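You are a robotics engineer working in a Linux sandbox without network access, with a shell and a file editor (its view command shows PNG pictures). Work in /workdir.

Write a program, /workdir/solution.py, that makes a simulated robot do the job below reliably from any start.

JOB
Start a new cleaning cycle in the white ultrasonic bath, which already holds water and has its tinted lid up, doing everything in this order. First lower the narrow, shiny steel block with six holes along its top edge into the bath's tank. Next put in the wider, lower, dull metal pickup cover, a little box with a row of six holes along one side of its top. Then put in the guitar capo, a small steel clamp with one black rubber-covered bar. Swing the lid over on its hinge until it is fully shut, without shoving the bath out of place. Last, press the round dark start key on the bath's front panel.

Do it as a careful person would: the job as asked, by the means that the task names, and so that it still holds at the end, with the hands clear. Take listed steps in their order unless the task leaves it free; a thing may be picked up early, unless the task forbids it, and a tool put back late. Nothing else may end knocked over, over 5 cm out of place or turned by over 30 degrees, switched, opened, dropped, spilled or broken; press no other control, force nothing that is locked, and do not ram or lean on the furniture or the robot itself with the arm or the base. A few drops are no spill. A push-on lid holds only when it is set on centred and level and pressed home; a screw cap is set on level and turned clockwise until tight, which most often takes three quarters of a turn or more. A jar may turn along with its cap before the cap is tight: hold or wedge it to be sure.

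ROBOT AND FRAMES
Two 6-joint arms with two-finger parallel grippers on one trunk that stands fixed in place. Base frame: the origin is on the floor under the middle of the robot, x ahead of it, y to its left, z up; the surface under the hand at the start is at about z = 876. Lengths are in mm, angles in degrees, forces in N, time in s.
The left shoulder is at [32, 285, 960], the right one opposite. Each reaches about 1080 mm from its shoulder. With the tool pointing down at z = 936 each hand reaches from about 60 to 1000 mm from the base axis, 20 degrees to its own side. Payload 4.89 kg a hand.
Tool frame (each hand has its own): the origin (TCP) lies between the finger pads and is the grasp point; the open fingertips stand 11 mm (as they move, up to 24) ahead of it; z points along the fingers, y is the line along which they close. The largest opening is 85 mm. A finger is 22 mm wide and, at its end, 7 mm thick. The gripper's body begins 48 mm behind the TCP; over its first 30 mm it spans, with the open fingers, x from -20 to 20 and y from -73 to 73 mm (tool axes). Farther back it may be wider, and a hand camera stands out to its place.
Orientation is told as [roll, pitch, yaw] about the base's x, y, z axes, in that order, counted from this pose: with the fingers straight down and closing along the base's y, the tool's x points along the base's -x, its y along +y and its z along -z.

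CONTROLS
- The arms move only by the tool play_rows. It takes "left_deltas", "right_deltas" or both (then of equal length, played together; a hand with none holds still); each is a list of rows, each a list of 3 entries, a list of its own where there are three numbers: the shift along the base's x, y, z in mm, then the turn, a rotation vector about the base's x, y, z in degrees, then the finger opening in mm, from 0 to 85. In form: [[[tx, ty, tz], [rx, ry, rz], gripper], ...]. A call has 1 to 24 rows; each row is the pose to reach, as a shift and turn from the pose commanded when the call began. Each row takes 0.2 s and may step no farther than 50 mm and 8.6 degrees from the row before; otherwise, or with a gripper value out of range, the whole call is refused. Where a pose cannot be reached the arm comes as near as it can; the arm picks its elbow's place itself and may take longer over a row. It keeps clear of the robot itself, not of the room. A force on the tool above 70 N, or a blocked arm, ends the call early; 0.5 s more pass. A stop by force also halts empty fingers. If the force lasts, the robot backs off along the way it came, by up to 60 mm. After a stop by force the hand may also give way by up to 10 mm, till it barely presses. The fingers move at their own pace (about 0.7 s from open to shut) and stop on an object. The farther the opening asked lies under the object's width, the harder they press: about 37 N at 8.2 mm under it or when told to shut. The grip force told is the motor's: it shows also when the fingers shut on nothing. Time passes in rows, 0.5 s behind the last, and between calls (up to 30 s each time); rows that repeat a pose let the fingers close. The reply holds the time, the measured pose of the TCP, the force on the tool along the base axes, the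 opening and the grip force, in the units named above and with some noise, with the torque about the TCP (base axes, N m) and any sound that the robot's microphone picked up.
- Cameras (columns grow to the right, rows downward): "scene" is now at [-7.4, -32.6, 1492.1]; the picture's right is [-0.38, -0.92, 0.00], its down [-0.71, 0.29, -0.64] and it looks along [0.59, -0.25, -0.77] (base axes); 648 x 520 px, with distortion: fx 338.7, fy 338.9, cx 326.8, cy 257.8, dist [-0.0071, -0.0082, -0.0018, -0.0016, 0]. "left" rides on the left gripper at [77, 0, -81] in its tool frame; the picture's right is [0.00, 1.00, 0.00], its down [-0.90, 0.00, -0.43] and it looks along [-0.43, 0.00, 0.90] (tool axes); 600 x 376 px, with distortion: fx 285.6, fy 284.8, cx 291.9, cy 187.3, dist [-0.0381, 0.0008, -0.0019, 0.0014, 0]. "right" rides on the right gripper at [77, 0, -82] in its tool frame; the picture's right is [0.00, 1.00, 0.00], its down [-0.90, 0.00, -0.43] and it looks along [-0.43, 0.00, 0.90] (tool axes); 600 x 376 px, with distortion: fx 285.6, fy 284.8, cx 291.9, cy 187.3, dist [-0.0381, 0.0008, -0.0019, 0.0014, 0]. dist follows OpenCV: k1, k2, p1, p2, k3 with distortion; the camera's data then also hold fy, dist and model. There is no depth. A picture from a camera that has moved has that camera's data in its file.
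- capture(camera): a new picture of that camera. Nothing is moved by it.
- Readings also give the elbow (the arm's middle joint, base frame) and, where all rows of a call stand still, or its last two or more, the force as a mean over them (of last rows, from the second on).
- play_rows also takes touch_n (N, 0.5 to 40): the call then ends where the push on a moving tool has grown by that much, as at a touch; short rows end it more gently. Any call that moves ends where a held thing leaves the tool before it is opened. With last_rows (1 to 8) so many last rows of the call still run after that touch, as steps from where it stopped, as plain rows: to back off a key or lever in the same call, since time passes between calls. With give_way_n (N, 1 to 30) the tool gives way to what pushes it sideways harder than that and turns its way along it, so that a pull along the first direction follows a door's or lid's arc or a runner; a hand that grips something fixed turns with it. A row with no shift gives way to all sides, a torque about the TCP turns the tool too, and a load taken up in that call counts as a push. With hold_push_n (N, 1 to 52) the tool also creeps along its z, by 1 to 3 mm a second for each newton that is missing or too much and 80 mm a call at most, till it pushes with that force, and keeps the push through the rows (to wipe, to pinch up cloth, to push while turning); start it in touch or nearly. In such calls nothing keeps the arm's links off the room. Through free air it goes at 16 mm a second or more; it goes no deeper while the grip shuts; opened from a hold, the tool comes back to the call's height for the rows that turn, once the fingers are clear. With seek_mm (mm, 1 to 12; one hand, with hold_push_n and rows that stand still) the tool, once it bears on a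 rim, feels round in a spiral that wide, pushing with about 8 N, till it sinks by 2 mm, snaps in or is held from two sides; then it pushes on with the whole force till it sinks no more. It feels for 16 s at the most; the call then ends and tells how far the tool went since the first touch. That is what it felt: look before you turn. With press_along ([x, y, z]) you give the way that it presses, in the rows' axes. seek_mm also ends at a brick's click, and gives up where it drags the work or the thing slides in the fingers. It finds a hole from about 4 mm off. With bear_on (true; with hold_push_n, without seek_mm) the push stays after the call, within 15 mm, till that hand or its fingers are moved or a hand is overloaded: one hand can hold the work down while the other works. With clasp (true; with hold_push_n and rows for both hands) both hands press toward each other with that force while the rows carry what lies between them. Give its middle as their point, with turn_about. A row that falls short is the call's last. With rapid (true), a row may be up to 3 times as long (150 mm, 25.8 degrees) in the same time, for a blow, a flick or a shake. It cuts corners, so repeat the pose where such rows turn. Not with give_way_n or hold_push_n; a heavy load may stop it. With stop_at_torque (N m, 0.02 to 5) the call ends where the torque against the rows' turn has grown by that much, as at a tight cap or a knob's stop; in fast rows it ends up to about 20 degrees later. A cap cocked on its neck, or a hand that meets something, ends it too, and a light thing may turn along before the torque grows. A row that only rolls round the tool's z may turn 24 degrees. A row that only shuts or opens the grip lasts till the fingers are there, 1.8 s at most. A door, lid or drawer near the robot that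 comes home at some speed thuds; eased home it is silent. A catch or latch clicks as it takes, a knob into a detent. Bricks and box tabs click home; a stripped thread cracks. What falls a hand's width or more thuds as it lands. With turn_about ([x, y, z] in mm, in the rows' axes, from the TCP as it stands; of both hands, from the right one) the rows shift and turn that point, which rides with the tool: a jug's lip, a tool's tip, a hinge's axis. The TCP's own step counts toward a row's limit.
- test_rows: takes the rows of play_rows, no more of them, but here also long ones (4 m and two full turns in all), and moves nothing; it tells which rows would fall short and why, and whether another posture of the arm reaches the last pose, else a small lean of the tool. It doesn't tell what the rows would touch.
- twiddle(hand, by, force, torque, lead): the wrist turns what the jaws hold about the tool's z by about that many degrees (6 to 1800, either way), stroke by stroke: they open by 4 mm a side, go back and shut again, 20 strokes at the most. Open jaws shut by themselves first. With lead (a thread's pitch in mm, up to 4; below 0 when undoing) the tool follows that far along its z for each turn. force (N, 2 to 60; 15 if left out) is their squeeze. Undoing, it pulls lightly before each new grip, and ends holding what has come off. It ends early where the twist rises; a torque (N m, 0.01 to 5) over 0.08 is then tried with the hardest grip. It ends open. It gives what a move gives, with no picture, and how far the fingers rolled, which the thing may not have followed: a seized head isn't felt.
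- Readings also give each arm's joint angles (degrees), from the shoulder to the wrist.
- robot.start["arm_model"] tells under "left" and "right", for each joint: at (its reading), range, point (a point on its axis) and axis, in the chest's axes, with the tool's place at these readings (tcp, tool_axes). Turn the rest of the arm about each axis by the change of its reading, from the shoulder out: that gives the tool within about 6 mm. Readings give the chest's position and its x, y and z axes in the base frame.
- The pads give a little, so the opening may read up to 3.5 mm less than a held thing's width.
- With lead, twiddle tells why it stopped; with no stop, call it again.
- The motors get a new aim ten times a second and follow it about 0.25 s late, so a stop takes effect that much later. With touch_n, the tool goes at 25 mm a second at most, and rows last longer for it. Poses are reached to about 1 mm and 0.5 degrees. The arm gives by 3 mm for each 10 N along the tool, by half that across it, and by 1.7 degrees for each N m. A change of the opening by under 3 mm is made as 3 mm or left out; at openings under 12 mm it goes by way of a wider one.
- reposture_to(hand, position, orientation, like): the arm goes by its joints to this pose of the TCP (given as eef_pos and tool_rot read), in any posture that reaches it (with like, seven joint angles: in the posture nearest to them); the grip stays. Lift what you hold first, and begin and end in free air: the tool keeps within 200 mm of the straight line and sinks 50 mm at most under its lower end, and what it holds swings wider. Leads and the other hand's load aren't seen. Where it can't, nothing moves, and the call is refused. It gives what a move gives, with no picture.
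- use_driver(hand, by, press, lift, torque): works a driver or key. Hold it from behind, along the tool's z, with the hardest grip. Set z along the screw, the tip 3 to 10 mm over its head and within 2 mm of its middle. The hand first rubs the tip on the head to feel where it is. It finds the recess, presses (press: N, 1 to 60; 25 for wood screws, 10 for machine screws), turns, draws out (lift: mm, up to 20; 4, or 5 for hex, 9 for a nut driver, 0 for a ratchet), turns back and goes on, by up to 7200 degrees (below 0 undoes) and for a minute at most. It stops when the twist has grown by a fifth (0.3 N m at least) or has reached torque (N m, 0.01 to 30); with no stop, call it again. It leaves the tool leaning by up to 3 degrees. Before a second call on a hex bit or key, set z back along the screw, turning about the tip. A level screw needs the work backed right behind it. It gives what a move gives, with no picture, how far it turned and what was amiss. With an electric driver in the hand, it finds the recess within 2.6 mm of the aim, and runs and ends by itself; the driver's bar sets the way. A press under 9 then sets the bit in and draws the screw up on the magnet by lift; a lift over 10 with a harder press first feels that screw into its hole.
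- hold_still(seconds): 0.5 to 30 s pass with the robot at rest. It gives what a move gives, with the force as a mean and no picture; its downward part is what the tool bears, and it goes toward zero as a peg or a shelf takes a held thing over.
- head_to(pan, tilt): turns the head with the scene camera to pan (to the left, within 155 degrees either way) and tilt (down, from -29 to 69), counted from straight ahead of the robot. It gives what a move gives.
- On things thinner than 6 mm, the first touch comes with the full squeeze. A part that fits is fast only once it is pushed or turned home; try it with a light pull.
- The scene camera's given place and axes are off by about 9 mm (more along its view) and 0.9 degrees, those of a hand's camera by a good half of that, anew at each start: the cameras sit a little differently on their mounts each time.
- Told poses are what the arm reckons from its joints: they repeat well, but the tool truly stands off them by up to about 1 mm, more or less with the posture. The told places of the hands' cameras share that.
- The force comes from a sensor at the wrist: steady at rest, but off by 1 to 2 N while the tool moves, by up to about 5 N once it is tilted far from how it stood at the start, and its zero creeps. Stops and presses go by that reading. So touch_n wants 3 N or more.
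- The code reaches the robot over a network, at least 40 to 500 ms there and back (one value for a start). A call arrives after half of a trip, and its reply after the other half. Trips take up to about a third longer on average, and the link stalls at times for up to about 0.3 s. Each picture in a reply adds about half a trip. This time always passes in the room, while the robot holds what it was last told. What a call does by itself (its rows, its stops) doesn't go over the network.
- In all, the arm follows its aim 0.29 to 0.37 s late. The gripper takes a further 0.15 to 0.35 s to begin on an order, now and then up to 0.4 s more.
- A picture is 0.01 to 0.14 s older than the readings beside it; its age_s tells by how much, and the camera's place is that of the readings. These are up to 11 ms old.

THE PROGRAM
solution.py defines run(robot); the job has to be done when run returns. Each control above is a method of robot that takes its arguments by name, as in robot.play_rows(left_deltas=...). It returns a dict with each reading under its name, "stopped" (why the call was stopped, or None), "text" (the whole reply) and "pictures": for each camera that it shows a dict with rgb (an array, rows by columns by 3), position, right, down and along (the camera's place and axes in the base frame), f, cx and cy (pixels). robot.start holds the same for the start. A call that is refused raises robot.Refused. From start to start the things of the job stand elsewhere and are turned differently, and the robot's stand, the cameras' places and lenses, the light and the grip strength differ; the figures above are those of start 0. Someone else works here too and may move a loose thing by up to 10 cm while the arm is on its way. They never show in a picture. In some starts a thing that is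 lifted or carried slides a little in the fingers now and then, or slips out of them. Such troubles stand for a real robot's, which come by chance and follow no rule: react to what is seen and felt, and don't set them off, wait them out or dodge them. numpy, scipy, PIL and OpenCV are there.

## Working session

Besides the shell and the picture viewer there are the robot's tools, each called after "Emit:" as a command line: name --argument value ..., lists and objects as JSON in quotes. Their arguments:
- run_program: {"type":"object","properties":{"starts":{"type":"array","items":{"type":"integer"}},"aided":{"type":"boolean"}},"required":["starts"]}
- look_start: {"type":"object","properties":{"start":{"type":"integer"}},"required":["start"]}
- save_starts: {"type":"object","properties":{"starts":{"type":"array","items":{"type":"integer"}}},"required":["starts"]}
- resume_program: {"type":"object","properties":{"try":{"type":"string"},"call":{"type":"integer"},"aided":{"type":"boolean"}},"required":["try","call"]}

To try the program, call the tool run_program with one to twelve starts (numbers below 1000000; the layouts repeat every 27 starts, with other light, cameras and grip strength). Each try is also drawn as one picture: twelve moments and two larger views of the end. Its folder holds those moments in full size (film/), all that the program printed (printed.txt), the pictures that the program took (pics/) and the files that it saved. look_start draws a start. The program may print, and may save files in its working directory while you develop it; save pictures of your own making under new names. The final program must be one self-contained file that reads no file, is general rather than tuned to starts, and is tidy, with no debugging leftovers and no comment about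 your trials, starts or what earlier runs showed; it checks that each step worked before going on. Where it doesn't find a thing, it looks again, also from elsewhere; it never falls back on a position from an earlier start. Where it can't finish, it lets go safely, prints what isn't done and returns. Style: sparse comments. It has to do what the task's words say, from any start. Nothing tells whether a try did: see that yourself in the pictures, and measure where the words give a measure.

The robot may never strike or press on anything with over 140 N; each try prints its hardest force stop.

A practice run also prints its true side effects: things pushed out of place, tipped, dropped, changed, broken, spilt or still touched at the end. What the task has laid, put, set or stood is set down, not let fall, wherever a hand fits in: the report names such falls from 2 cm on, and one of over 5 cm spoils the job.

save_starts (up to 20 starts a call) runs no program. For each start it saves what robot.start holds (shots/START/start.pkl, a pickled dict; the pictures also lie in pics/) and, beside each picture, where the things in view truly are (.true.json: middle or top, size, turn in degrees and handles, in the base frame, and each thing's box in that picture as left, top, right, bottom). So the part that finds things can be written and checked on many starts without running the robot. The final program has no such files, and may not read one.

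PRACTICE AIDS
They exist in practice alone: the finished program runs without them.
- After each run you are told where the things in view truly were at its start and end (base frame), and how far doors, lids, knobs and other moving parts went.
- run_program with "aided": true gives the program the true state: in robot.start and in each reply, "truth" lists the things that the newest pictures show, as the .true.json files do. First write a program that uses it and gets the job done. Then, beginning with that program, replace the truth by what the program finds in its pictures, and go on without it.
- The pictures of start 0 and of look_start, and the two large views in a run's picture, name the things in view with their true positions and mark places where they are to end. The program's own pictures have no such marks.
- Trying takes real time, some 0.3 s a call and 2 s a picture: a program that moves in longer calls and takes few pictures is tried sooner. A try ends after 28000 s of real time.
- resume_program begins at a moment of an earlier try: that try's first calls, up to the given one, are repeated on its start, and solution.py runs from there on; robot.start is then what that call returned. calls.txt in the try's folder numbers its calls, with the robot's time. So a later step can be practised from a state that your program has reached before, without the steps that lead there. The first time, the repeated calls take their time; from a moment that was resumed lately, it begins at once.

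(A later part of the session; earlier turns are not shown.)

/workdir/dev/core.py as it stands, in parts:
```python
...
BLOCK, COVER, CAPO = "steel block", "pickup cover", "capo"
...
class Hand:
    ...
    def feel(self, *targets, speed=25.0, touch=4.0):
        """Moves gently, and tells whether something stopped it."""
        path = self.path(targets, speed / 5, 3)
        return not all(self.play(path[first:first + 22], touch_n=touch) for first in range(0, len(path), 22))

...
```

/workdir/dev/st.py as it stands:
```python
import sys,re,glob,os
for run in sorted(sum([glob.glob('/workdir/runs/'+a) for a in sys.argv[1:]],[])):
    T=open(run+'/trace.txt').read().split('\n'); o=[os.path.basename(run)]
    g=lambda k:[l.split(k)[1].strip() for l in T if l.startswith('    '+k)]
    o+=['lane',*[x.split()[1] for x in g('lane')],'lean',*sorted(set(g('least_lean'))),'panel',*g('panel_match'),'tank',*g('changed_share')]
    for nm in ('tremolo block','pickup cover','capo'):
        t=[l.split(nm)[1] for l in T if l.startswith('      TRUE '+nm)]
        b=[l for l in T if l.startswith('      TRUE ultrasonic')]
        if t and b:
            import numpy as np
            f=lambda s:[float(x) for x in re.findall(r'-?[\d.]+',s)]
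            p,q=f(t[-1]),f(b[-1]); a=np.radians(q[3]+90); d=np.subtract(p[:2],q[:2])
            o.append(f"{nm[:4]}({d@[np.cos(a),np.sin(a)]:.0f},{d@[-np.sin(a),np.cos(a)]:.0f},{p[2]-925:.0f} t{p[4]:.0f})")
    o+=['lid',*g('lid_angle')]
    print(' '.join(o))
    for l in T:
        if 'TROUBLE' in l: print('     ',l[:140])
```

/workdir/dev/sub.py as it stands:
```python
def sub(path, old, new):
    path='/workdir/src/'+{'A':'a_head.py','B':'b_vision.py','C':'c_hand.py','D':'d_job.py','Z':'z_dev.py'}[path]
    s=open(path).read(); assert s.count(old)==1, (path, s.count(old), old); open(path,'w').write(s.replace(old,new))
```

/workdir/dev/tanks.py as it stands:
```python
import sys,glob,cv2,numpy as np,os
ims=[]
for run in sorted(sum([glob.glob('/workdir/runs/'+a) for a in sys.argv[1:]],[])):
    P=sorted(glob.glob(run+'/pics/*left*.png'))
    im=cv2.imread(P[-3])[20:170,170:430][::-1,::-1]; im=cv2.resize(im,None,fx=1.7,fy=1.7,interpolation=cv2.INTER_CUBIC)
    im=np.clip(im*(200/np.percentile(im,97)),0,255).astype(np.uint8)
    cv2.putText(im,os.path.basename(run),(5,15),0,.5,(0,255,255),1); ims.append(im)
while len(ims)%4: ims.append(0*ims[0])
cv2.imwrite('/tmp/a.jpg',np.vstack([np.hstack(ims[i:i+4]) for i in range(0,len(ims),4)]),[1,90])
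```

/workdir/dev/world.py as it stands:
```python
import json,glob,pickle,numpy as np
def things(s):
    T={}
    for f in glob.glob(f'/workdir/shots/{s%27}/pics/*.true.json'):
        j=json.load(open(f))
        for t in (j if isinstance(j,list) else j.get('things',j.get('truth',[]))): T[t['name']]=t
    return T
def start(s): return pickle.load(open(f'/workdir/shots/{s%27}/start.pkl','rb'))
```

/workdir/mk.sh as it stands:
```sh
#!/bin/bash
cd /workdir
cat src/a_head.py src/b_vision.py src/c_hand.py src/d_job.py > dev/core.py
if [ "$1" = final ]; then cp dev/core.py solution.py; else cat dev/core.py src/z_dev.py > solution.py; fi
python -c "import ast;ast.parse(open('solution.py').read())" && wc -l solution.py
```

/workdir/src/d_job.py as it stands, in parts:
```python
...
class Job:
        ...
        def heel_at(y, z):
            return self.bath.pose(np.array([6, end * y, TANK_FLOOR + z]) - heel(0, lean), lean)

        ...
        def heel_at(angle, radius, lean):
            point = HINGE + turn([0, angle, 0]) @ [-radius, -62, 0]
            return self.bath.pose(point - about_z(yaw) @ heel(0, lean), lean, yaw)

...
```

```bash
cd /workdir; grep -h ODD runs/030*/trace.txt | cut -c1-250 | head -30; for r in runs/030*; do echo $r; grep -A13 'pic .* overview<shut_lid' $r/trace.txt | cut -c1-170; done; cd dev; python clear.py '030*'; python st.py '030*' | cut -c1-260; python tanks.py '030*'
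```

```text
runs/030_start407
#174 pic 42 overview<shut_lid
    find_bath (0.91 ([967.37  64.83 875.82] -12.37))
    lid_angle (0.68 73.0)
    least_lean 54
#179 302.3 swing_lid<shut_lid l [850.4, 89.3, 1155.6] [0.0, -44.7, -12.4] F [1.2, 0.2, 0.0] w 0.0 19.9 
#180 305.5 swing_lid<shut_lid l [1007.4, -4.8, 1126.5] [0.3, -54.0, -24.6] F [1.4, 0.2, 0.8] w 0.0 20.1 
#181 310.8 swing_lid<shut_lid l [904.2, 18.1, 1054.9] [-0.5, -54.2, -23.9] F [1.6, -0.2, 0.7] w 0.0 19.6  heard: thud
      TRUE bath lid [964.0, 65.0, 986.0] -0.0
#182 312.6 swing_lid<shut_lid l [895.8, 19.6, 1027.1] [0.2, -53.6, -24.5] F [1.6, -0.2, 0.3] w 0.0 19.7 
#183 316.8 swing_lid<shut_lid l [894.7, 20.4, 1011.0] [0.3, -54.1, -24.6] F [1.6, 0.1, 1.3] w 0.0 18.1 stopped in row 17 (left hand): the force on the tool changed by as 
#184 318.2 swing_lid<shut_lid l [895.1, 20.1, 1046.2] [0.3, -54.1, -24.6] F [2.2, 0.0, -0.2] w 0.0 19.7 
#185 320.1 shut_lid l [859.7, 88.9, 1076.0] [-0.2, -30.2, -12.2] F [1.1, 0.0, 0.0] w 85.1 0.1 
#186 pic 43 shut_lid
    find_bath (0.61 ([967.82  64.71 875.82] -12.58))
runs/030_start524
#240 pic 59 overview<shut_lid
    find_bath (0.94 ([960.33  38.61 874.99] -0.37))
    lid_angle (0.73 74.0)
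    least_lean 63
#248 319.6 swing_lid<shut_lid l [840.6, 39.2, 1154.9] [-0.2, -44.8, -0.1] F [0.6, 1.4, -2.3] w 0.0 16.7 
#249 322.7 swing_lid<shut_lid l [1012.4, -20.8, 1123.3] [-0.1, -63.1, -12.3] F [0.2, 1.7, -3.2] w 0.0 17.2 
#250 327.8 swing_lid<shut_lid l [905.9, -19.2, 1052.6] [0.2, -62.8, -12.5] F [0.9, 1.5, -2.6] w 0.0 17.1  heard: thud
      TRUE bath lid [958.0, 40.0, 986.0] -0.0
#251 329.4 swing_lid<shut_lid l [895.8, -20.4, 1023.6] [0.2, -62.8, -12.5] F [0.9, 1.2, -2.7] w 0.0 16.9 
#252 333.4 swing_lid<shut_lid l [894.6, -19.5, 1009.1] [-0.1, -63.5, -12.3] F [0.8, 1.7, -2.5] w 0.0 11.4 stopped in row 17 (left hand): the force on the tool changed by 
#253 334.7 swing_lid<shut_lid l [894.6, -19.6, 1044.0] [-0.1, -63.5, -12.3] F [0.6, 1.4, -3.4] w 0.0 17.0 
#254 336.6 shut_lid l [850.0, 40.0, 1074.5] [-0.3, -29.8, -0.4] F [0.4, 1.2, -1.6] w 85.2 0.0 
#255 pic 60 shut_lid
    find_bath (0.64 ([960.08  38.58 874.99] -0.33))
runs/030_start532
#229 pic 58 overview<shut_lid
    find_bath (0.85 ([909.76 -12.25 875.18] -0.16))
    lid_angle (0.71 75.0)
    least_lean 57
#235 338.6 swing_lid<shut_lid l [789.9, -12.5, 1154.9] [0.1, -44.9, -0.4] F [-0.3, -2.5, -1.0] w 0.0 20.6 
#236 341.9 swing_lid<shut_lid l [966.0, -71.1, 1124.9] [0.0, -57.1, -12.0] F [0.4, -2.7, -0.4] w 0.0 20.2 
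#237 347.1 swing_lid<shut_lid l [858.1, -70.8, 1055.1] [0.0, -57.1, -12.5] F [0.1, -2.5, -0.6] w 0.0 20.1  heard: thud
      TRUE bath lid [908.0, -10.0, 986.0] -0.0
#238 348.8 swing_lid<shut_lid l [847.5, -72.2, 1025.6] [0.0, -57.1, -12.0] F [0.1, -3.0, -0.5] w 0.0 20.7 
#239 352.5 swing_lid<shut_lid l [847.1, -70.7, 1011.9] [0.0, -57.1, -12.0] F [1.1, -3.3, 0.4] w 0.0 15.5 stopped in row 16 (left hand): the force on the tool changed by a
#240 353.8 swing_lid<shut_lid l [847.3, -70.7, 1046.3] [0.0, -57.0, -12.0] F [0.7, -3.0, -0.4] w 0.0 20.4 
#241 355.6 shut_lid l [800.4, -12.2, 1075.3] [-0.2, -29.9, -0.1] F [0.1, -0.8, -0.4] w 84.7 0.0 
#242 pic 59 shut_lid
    find_bath (0.6 ([910.01 -12.16 875.18] -0.33))
[ 930.  128. 1055.] (np.float64(-0.9386194947671598), 'w1') (np.float64(1.3479519931678894), 'w1')
030_start407 2 lever/lower~:26w1#50 lever/overview~:28w1#55 lever/lower:30fore#53 lever/load~:31fore#54 lever/load:32fore#54
030_start524 11 jug/lower:7fing#92 lever/lower:19w1#90 jug/load~:19fing#93 lever/load~:20w1#93 lever/load:20w1#93 lever/lower~:40w1#89 lever/overview~:41w1#94
030_start532 19 lever/make_room:40fore#141 lever/load:42w1#142 lever/load~:43fore#142
030_start407 lane -19.68 lean 27 54 panel 0.94 0.94 0.94 tank 0.16 0.09 0.16 trem(6,49,18 t0) pick(1,-48,9 t0) capo(5,10,5 t0) lid (0.68 73.0) (0.74 0.0)
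030_start524 lane 48.03 lean 31 63 panel 0.8 0.9 0.91 tank 0.16 0.18 0.29 trem(6,51,18 t0) pick(3,-48,9 t0) capo(5,9,5 t0) lid (0.73 74.0) (0.84 0.0)
      !!! TROUBLE the steel block slipped out of the fingers
      !!! TROUBLE the pickup cover is not where it was
030_start532 lane 49.46 lean 25 57 panel 0.92 0.91 0.89 tank 0.11 0.18 0.3 trem(-1,35,7 t90) pick(7,-14,9 t0) capo(7,7,23 t9) lid (0.71 75.0) (0.68 0.5)
      !!! TROUBLE the steel block slipped out of the fingers
      !!! TROUBLE the pickup cover is not where it was
```

View /tmp/a.jpg

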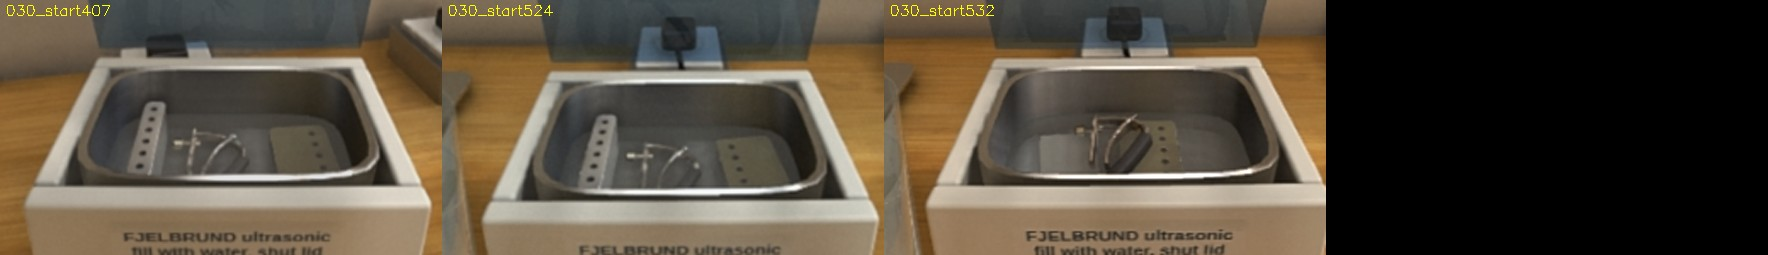

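```bash
cd /workdir && grep -E 'lower|make_room|TRUE (trem|pick|capo)| load l|TROUBLE' runs/030_start532/trace.txt | cut -c1-175 | tail -62
```

```text
      TRUE tremolo block [361.0, 0.0, 883.0] 125.0 90
      TRUE tremolo block [360.0, 0.0, 883.0] 124.0 90
      TRUE tremolo block [360.0, 0.0, 943.0] 124.0 90
#81 104.2 lower<load l [766.1, -8.3, 1022.8] [-0.1, -25.0, -0.2] F [-0.1, -0.7, -2.5] w 36.0 24.6 
      TRUE tremolo block [768.0, -7.0, 1000.0] -180.0 90
#82 pic 24 lower<load
#83 106.8 lower<load l [909.8, 0.6, 996.7] [-0.1, -25.0, -0.2] F [0.2, -0.8, -2.8] w 36.0 24.4 
      TRUE tremolo block [912.0, 2.0, 974.0] -180.0 90
#84 109.4 lower<load l [909.9, 0.7, 960.5] [-0.1, -25.0, 0.3] F [0.2, -0.7, -1.9] w 36.0 24.2 
      TRUE tremolo block [912.0, 2.0, 938.0] -179.0 90
#85 111.4 lower<load l [909.6, 0.8, 954.5] [-0.1, -24.9, 0.3] F [-0.4, -0.6, -1.8] w 36.0 24.8 stopped in row 7 (left hand): the force on the tool changed by as much as was as
      TRUE tremolo block [912.0, 2.0, 932.0] -179.0 90
#86 113.2 lower<load l [909.6, 0.7, 954.5] [-0.1, -24.9, 0.3] F [-0.5, -0.7, -0.3] w 40.8 0.0 
      TRUE tremolo block [912.0, 2.0, 932.0] -180.0 90
#87 114.5 make_room<load l [909.5, 0.6, 977.9] [-0.1, -25.0, 0.3] F [-0.1, -1.6, -0.7] w 40.8 0.1 
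#88 116.6 make_room<load l [909.5, 0.5, 977.7] [0.4, -25.1, 0.0] F [-0.1, -1.1, -0.7] w 0.0 16.4 
#89 120.0 make_room<load l [916.7, -36.4, 956.6] [-0.1, -25.0, -0.2] F [0.2, -1.2, -0.4] w 0.0 17.0 
#90 120.9 make_room<load l [916.4, -36.5, 955.5] [-0.1, -24.9, -0.2] F [0.4, -1.3, -0.4] w 0.0 16.7 
#91 123.3 make_room<load l [915.4, -8.6, 955.9] [-0.1, -25.0, -0.1] F [-0.1, -0.2, 0.3] w 0.0 16.5 stopped in row 9 (left hand): the force on the tool changed by as much as wa
      TRUE tremolo block [909.0, 25.0, 932.0] -171.0 90
#92 124.5 make_room<load l [915.3, -14.5, 962.1] [-0.1, -25.0, -0.2] F [0.1, -0.6, 0.0] w 0.0 17.3 
#93 126.2 load l [915.8, -15.0, 1017.9] [-0.1, -25.0, -0.2] F [-0.6, -0.9, -1.0] w 0.0 16.4 
      TRUE pickup cover [329.0, -86.0, 885.0] 163.0 0
      TRUE pickup cover [326.0, -75.0, 885.0] 158.0 0
!!! TROUBLE the pickup cover is not where it was
      TRUE pickup cover [313.0, -38.0, 885.0] 159.0 0
      TRUE pickup cover [313.0, -38.0, 944.0] 159.0 0
#133 173.1 lower<load l [765.7, -16.2, 1028.2] [0.3, -25.2, -0.5] F [0.1, -0.8, -0.9] w 38.1 24.7 
      TRUE pickup cover [773.0, -15.0, 1004.0] 180.0 0
#134 pic 37 lower<load
#135 175.8 lower<load l [909.5, -25.4, 1001.4] [-0.2, -25.0, -0.3] F [0.8, -1.0, -1.1] w 38.1 24.8 
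      TRUE pickup cover [917.0, -24.0, 977.0] 180.0 0
#136 178.3 lower<load l [909.7, -25.5, 965.8] [-0.2, -25.0, 0.2] F [1.0, -1.2, -0.1] w 38.1 24.9 
      TRUE pickup cover [917.0, -24.0, 941.0] -180.0 0
#137 180.4 lower<load l [909.8, -25.7, 958.8] [-0.1, -25.0, 0.1] F [0.0, -0.1, 0.8] w 38.1 24.7 stopped in row 8 (left hand): the force on the tool changed by as much as was a
      TRUE pickup cover [917.0, -24.0, 934.0] -180.0 0
#138 182.0 lower<load l [909.8, -25.8, 958.8] [-0.1, -25.0, 0.1] F [-0.3, -0.9, -0.4] w 43.2 0.1 
#139 183.3 make_room<load l [909.7, -25.8, 977.6] [-0.1, -25.0, 0.1] F [-0.5, -0.5, -0.6] w 43.2 0.0 
#140 185.3 make_room<load l [909.7, -25.8, 977.6] [-0.1, -25.0, 0.1] F [-0.5, -0.4, -0.1] w 0.0 19.5 
#141 188.4 make_room<load l [916.7, 12.9, 966.4] [-0.1, -25.0, 0.1] F [0.1, -1.8, 1.7] w 0.0 15.2 stopped in row 13 (left hand): the force on the tool changed by as much as wa
#142 190.2 load l [916.5, 13.1, 1018.0] [-0.1, -25.0, 0.1] F [-0.2, -1.5, -0.8] w 0.0 20.3 
      TRUE capo [624.0, -944.0, 1023.0] -90.0 0
      TRUE capo [409.0, -220.0, 1023.0] -119.0 0
      TRUE capo [386.0, 2.0, 905.0] -128.0 0
      TRUE capo [387.0, 3.0, 888.0] -128.0 0
      TRUE capo [387.0, 3.0, 881.0] -128.0 0
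      TRUE capo [386.0, 3.0, 881.0] -127.0 0
      TRUE capo [387.0, 3.0, 941.0] -127.0 0
#217 319.7 lower<load l [771.1, -9.2, 1021.5] [-0.2, -25.1, 0.0] F [-0.6, -0.6, -1.2] w 39.4 24.9 
      TRUE capo [773.0, -4.0, 999.0] -173.0 0
#218 pic 56 lower<load
#219 322.3 lower<load l [914.4, -5.6, 995.2] [-0.1, -25.2, -0.5] F [0.1, -1.2, -0.9] w 39.4 24.9 
      TRUE capo [916.0, 0.0, 972.0] -173.0 0
#220 324.6 lower<load l [915.7, -6.1, 971.0] [0.1, -24.7, -0.1] F [-0.5, -1.0, 0.6] w 39.4 24.7 stopped in row 9 (left hand): the force on the tool changed by as much as was a
      TRUE capo [917.0, -1.0, 948.0] -173.0 0
#221 325.6 lower<load l [915.4, -6.3, 977.8] [0.1, -24.7, -0.1] F [-0.3, -0.9, -1.0] w 39.4 25.0 
      TRUE capo [917.0, -1.0, 955.0] -173.0 0
#222 327.2 lower<load l [914.8, -8.8, 970.9] [-0.1, -25.2, -0.5] F [-1.1, -1.0, 0.4] w 39.4 24.2 stopped in row 5 (left hand): the force on the tool changed by as much as was 
      TRUE capo [917.0, -4.0, 948.0] -173.0 1
#223 328.8 lower<load l [914.8, -8.8, 970.9] [-0.1, -25.2, -0.5] F [-0.5, -0.7, -0.5] w 44.5 0.0 
      TRUE capo [917.0, -3.0, 948.0] -173.0 9
#224 330.3 load l [914.9, -8.9, 1017.8] [-0.1, -25.2, -0.5] F [0.0, -0.5, -0.8] w 44.5 0.1 
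```

```bash
cd /workdir && for r in runs/01[5-9]* runs/02[1-6]* ; do [ -f $r/trace.txt ] && grep -A1 'make_room<load l.*stopped' $r/trace.txt | cut -c1-125 | sed "s|^|${r:5} |" | grep -v -- '^.* --$'; done | head -50; for r in runs/02[1-5]*; do echo $r; cat $r/printed.txt | head -5; done
```

```text
015_start115 #82 142.0 make_room<load l [964.0, 338.0, 956.1] [0.3, -23.5, 6.0] F [-0.3, 2.6, -0.4] w 0.0 28.3 stopped in row 11 (left han
015_start115       TRUE pickup cover [959.0, 305.0, 935.0] -173.0 3
015_start119 #117 151.0 make_room<load l [964.7, 24.8, 956.9] [-0.5, -31.0, 0.3] F [-0.5, 1.5, 0.9] w 0.0 25.1 stopped in row 12 (left han
015_start119       TRUE pickup cover [963.0, -7.0, 934.0] 6.0 1
015_start121 #88 138.7 make_room<load l [964.9, 24.1, 956.3] [-0.3, -28.9, 0.2] F [0.2, 0.2, 0.0] w 0.0 22.4 stopped in row 11 (left hand)
015_start121       TRUE pickup cover [961.0, -8.0, 934.0] 4.0 1
016_start116 #103 152.2 make_room<load l [978.6, 357.7, 956.5] [0.3, -23.0, 4.6] F [-0.2, 2.0, 0.7] w 0.0 33.7 stopped in row 11 (left han
016_start116       TRUE pickup cover [974.0, 325.0, 934.0] 8.0 1
016_start118 #99 193.1 make_room<load l [917.8, 74.5, 956.8] [0.1, -22.8, -0.2] F [0.1, -0.2, -0.3] w 0.0 18.5 stopped in row 11 (left han
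016_start118       TRUE pickup cover [913.0, 43.0, 934.0] 5.0 0
016_start120 #80 133.4 make_room<load l [965.7, 124.4, 956.5] [0.1, -23.1, 0.3] F [-0.6, 2.8, 0.4] w 0.0 24.6 stopped in row 11 (left hand
016_start120       TRUE pickup cover [961.0, 92.0, 934.0] 4.0 1
016_start125 #101 173.8 make_room<load l [917.2, 23.5, 956.9] [0.1, -23.0, -0.6] F [-0.4, 2.2, 1.8] w 0.0 24.5 stopped in row 11 (left han
016_start125       TRUE pickup cover [911.0, -8.0, 934.0] 3.0 1
016_start126 #80 143.4 make_room<load l [915.3, 22.1, 957.5] [0.0, -23.1, -0.2] F [1.3, 1.7, 0.0] w 0.0 27.0 stopped in row 11 (left hand)
016_start126       TRUE pickup cover [910.0, -8.0, 934.0] 0.0 1
016_start127 #82 133.7 make_room<load l [915.3, -26.6, 956.7] [0.2, -25.2, -0.1] F [-1.2, 1.0, 0.5] w 0.0 32.1 stopped in row 11 (left han
016_start127       TRUE pickup cover [911.0, -58.0, 935.0] -176.0 2
016_start128 #96 174.3 make_room<load l [917.9, 124.4, 957.0] [-0.3, -23.3, 0.2] F [-0.2, 1.6, 0.2] w 0.0 27.6 stopped in row 11 (left han
016_start128       TRUE pickup cover [911.0, 92.0, 934.0] 3.0 0
016_start129 #82 128.6 make_room<load l [965.3, 73.8, 956.8] [-0.1, -25.0, 0.3] F [3.1, -0.9, -1.2] w 0.0 31.3 stopped in row 11 (left han
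016_start129       TRUE pickup cover [962.0, 42.0, 934.0] -173.0 0
016_start131 #80 140.5 make_room<load l [915.8, 23.4, 956.8] [-0.2, -23.1, -0.3] F [1.0, 1.2, -1.5] w 0.0 17.6 stopped in row 12 (left han
016_start131       TRUE pickup cover [910.0, -8.0, 934.0] 0.0 0
017_start132 #134 245.8 make_room<load l [917.7, 23.2, 956.8] [-0.3, -22.9, 0.3] F [0.0, 2.6, 1.1] w 0.0 25.3 stopped in row 11 (left hand
017_start132       TRUE pickup cover [908.0, -8.0, 934.0] 174.0 1
017_start133 #148 204.7 make_room<load l [916.3, 73.1, 957.1] [0.0, -23.0, -0.2] F [1.3, -0.2, 0.3] w 0.0 30.5 stopped in row 11 (left han
017_start133       TRUE pickup cover [911.0, 42.0, 934.0] -177.0 0
017_start136 #130 191.4 make_room<load l [917.8, 174.5, 956.6] [0.2, -23.0, -0.2] F [0.3, 0.6, -0.3] w 0.0 25.6 stopped in row 11 (left ha
017_start136       TRUE pickup cover [911.0, 142.0, 934.0] 4.0 0
017_start137 #136 206.2 make_room<load l [967.4, 48.4, 957.4] [0.1, -26.6, -12.1] F [0.5, 1.7, 0.5] w 0.0 32.0 stopped in row 11 (left han
017_start137       TRUE pickup cover [957.0, 18.0, 934.0] 173.0 1
018_start109 #119 172.6 make_room<load l [917.5, 174.4, 955.4] [0.0, -23.0, -0.1] F [1.0, -0.8, -0.2] w 0.0 20.1 stopped in row 12 (left h
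018_start109       TRUE pickup cover [911.0, 142.0, 935.0] 3.0 3
018_start110 #111 161.4 make_room<load l [969.1, 49.5, 957.5] [0.0, -26.9, -12.4] F [-1.1, 1.1, 1.1] w 0.0 23.4 stopped in row 11 (left ha
018_start110       TRUE pickup cover [959.0, 19.0, 934.0] 173.0 1
018_start130 #172 258.9 make_room<load l [918.2, 372.8, 957.0] [0.2, -23.0, -0.1] F [-1.1, 2.7, 1.8] w 0.0 16.5 stopped in row 11 (left ha
018_start130       TRUE pickup cover [911.0, 342.0, 935.0] -177.0 3
018_start132 #128 245.3 make_room<load l [917.0, 23.4, 955.3] [-0.2, -22.9, 0.1] F [0.1, 1.5, 0.2] w 0.0 25.5 stopped in row 11 (left hand
018_start132       TRUE pickup cover [909.0, -8.0, 934.0] 176.0 1
018_start134 #175 304.1 make_room<load l [918.5, 156.3, 955.0] [-0.2, -22.8, -0.2] F [0.1, -0.8, 0.9] w 0.0 32.6 stopped in row 11 (left h
018_start134       TRUE tremolo block [908.0, 183.0, 932.0] 13.0 90
018_start137 #132 206.9 make_room<load l [970.0, 55.2, 957.0] [-0.1, -27.0, -12.4] F [0.1, 0.2, 0.1] w 0.0 20.8 stopped in row 6 (left han
018_start137       TRUE tremolo block [976.0, 86.0, 932.0] -9.0 90
018_start137 #165 264.0 make_room<load l [976.7, 87.4, 965.7] [-0.4, -26.7, -11.5] F [0.6, -0.3, 0.2] w 0.0 31.5 stopped in row 14 (left h
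018_start137 #166 265.8 load l [976.6, 87.5, 1018.5] [-0.4, -26.7, -11.5] F [0.3, -0.3, -0.2] w 0.0 31.3 
019_start134 #106 164.4 make_room<load l [918.7, 124.2, 956.8] [-0.3, -22.9, 0.2] F [-0.2, 1.2, 1.3] w 0.0 27.1 stopped in row 12 (left ha
019_start134       TRUE pickup cover [910.0, 92.0, 934.0] -180.0 1
019_start138 #138 193.5 make_room<load l [916.8, 92.2, 956.4] [0.0, -23.1, -0.3] F [0.8, 1.4, -0.2] w 0.0 29.8 stopped in row 9 (left hand
019_start138       TRUE tremolo block [913.0, 125.0, 932.0] 3.0 90
runs/021_start200
Done.
runs/022_start200
t: 310.2
left_eef_pos: [962.7, 47.1, 1010.8]
left_tool_rot: [-0.1, -29.2, 0.3]
left_wrist_force: [-0.8, -1.9, -0.9]
left_ft_torque: [0.27, -0.19, 0.14]
runs/023_start200
[962.7, 47.1, 1011.0] [16.6, 63.0, 0.0, 23.8, 115.0, 98.1, 14.8]
every row is in reach
[962.8, 47.3, 1019.5] [16.6, 63.3, 0.0, 22.0, 113.5, 98.1, 14.8]

runs/024_start200
t: 305.9
left_eef_pos: [962.2, 47.7, 961.8]
left_tool_rot: [-0.3, -29.3, 0.3]
left_wrist_force: [0.5, -0.7, 5.2]
left_ft_torque: [0.24, 0.1, 0.08]
runs/025_start200
t: 307.9
left_eef_pos: [963.1, 47.5, 952.4]
left_tool_rot: [-0.1, -28.9, 0.2]
left_wrist_force: [-0.6, -1.4, -0.4]
left_mean force: [-0.83, -1.27, -0.07]
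```

```bash
cd /workdir/dev && python - <<'E'
from sub import sub
sub('D','''            hand.feel(heel_at(19, height), speed=20, touch=5 if name == BLOCK else 3.5)
''','''            for touch in (5, 5, 5) if name == BLOCK else (3.5,):
                if not hand.feel(heel_at(19, height), speed=20, touch=touch):
                    break
''')
E
cd .. && ./mk.sh
```

```text
1254 solution.py
```

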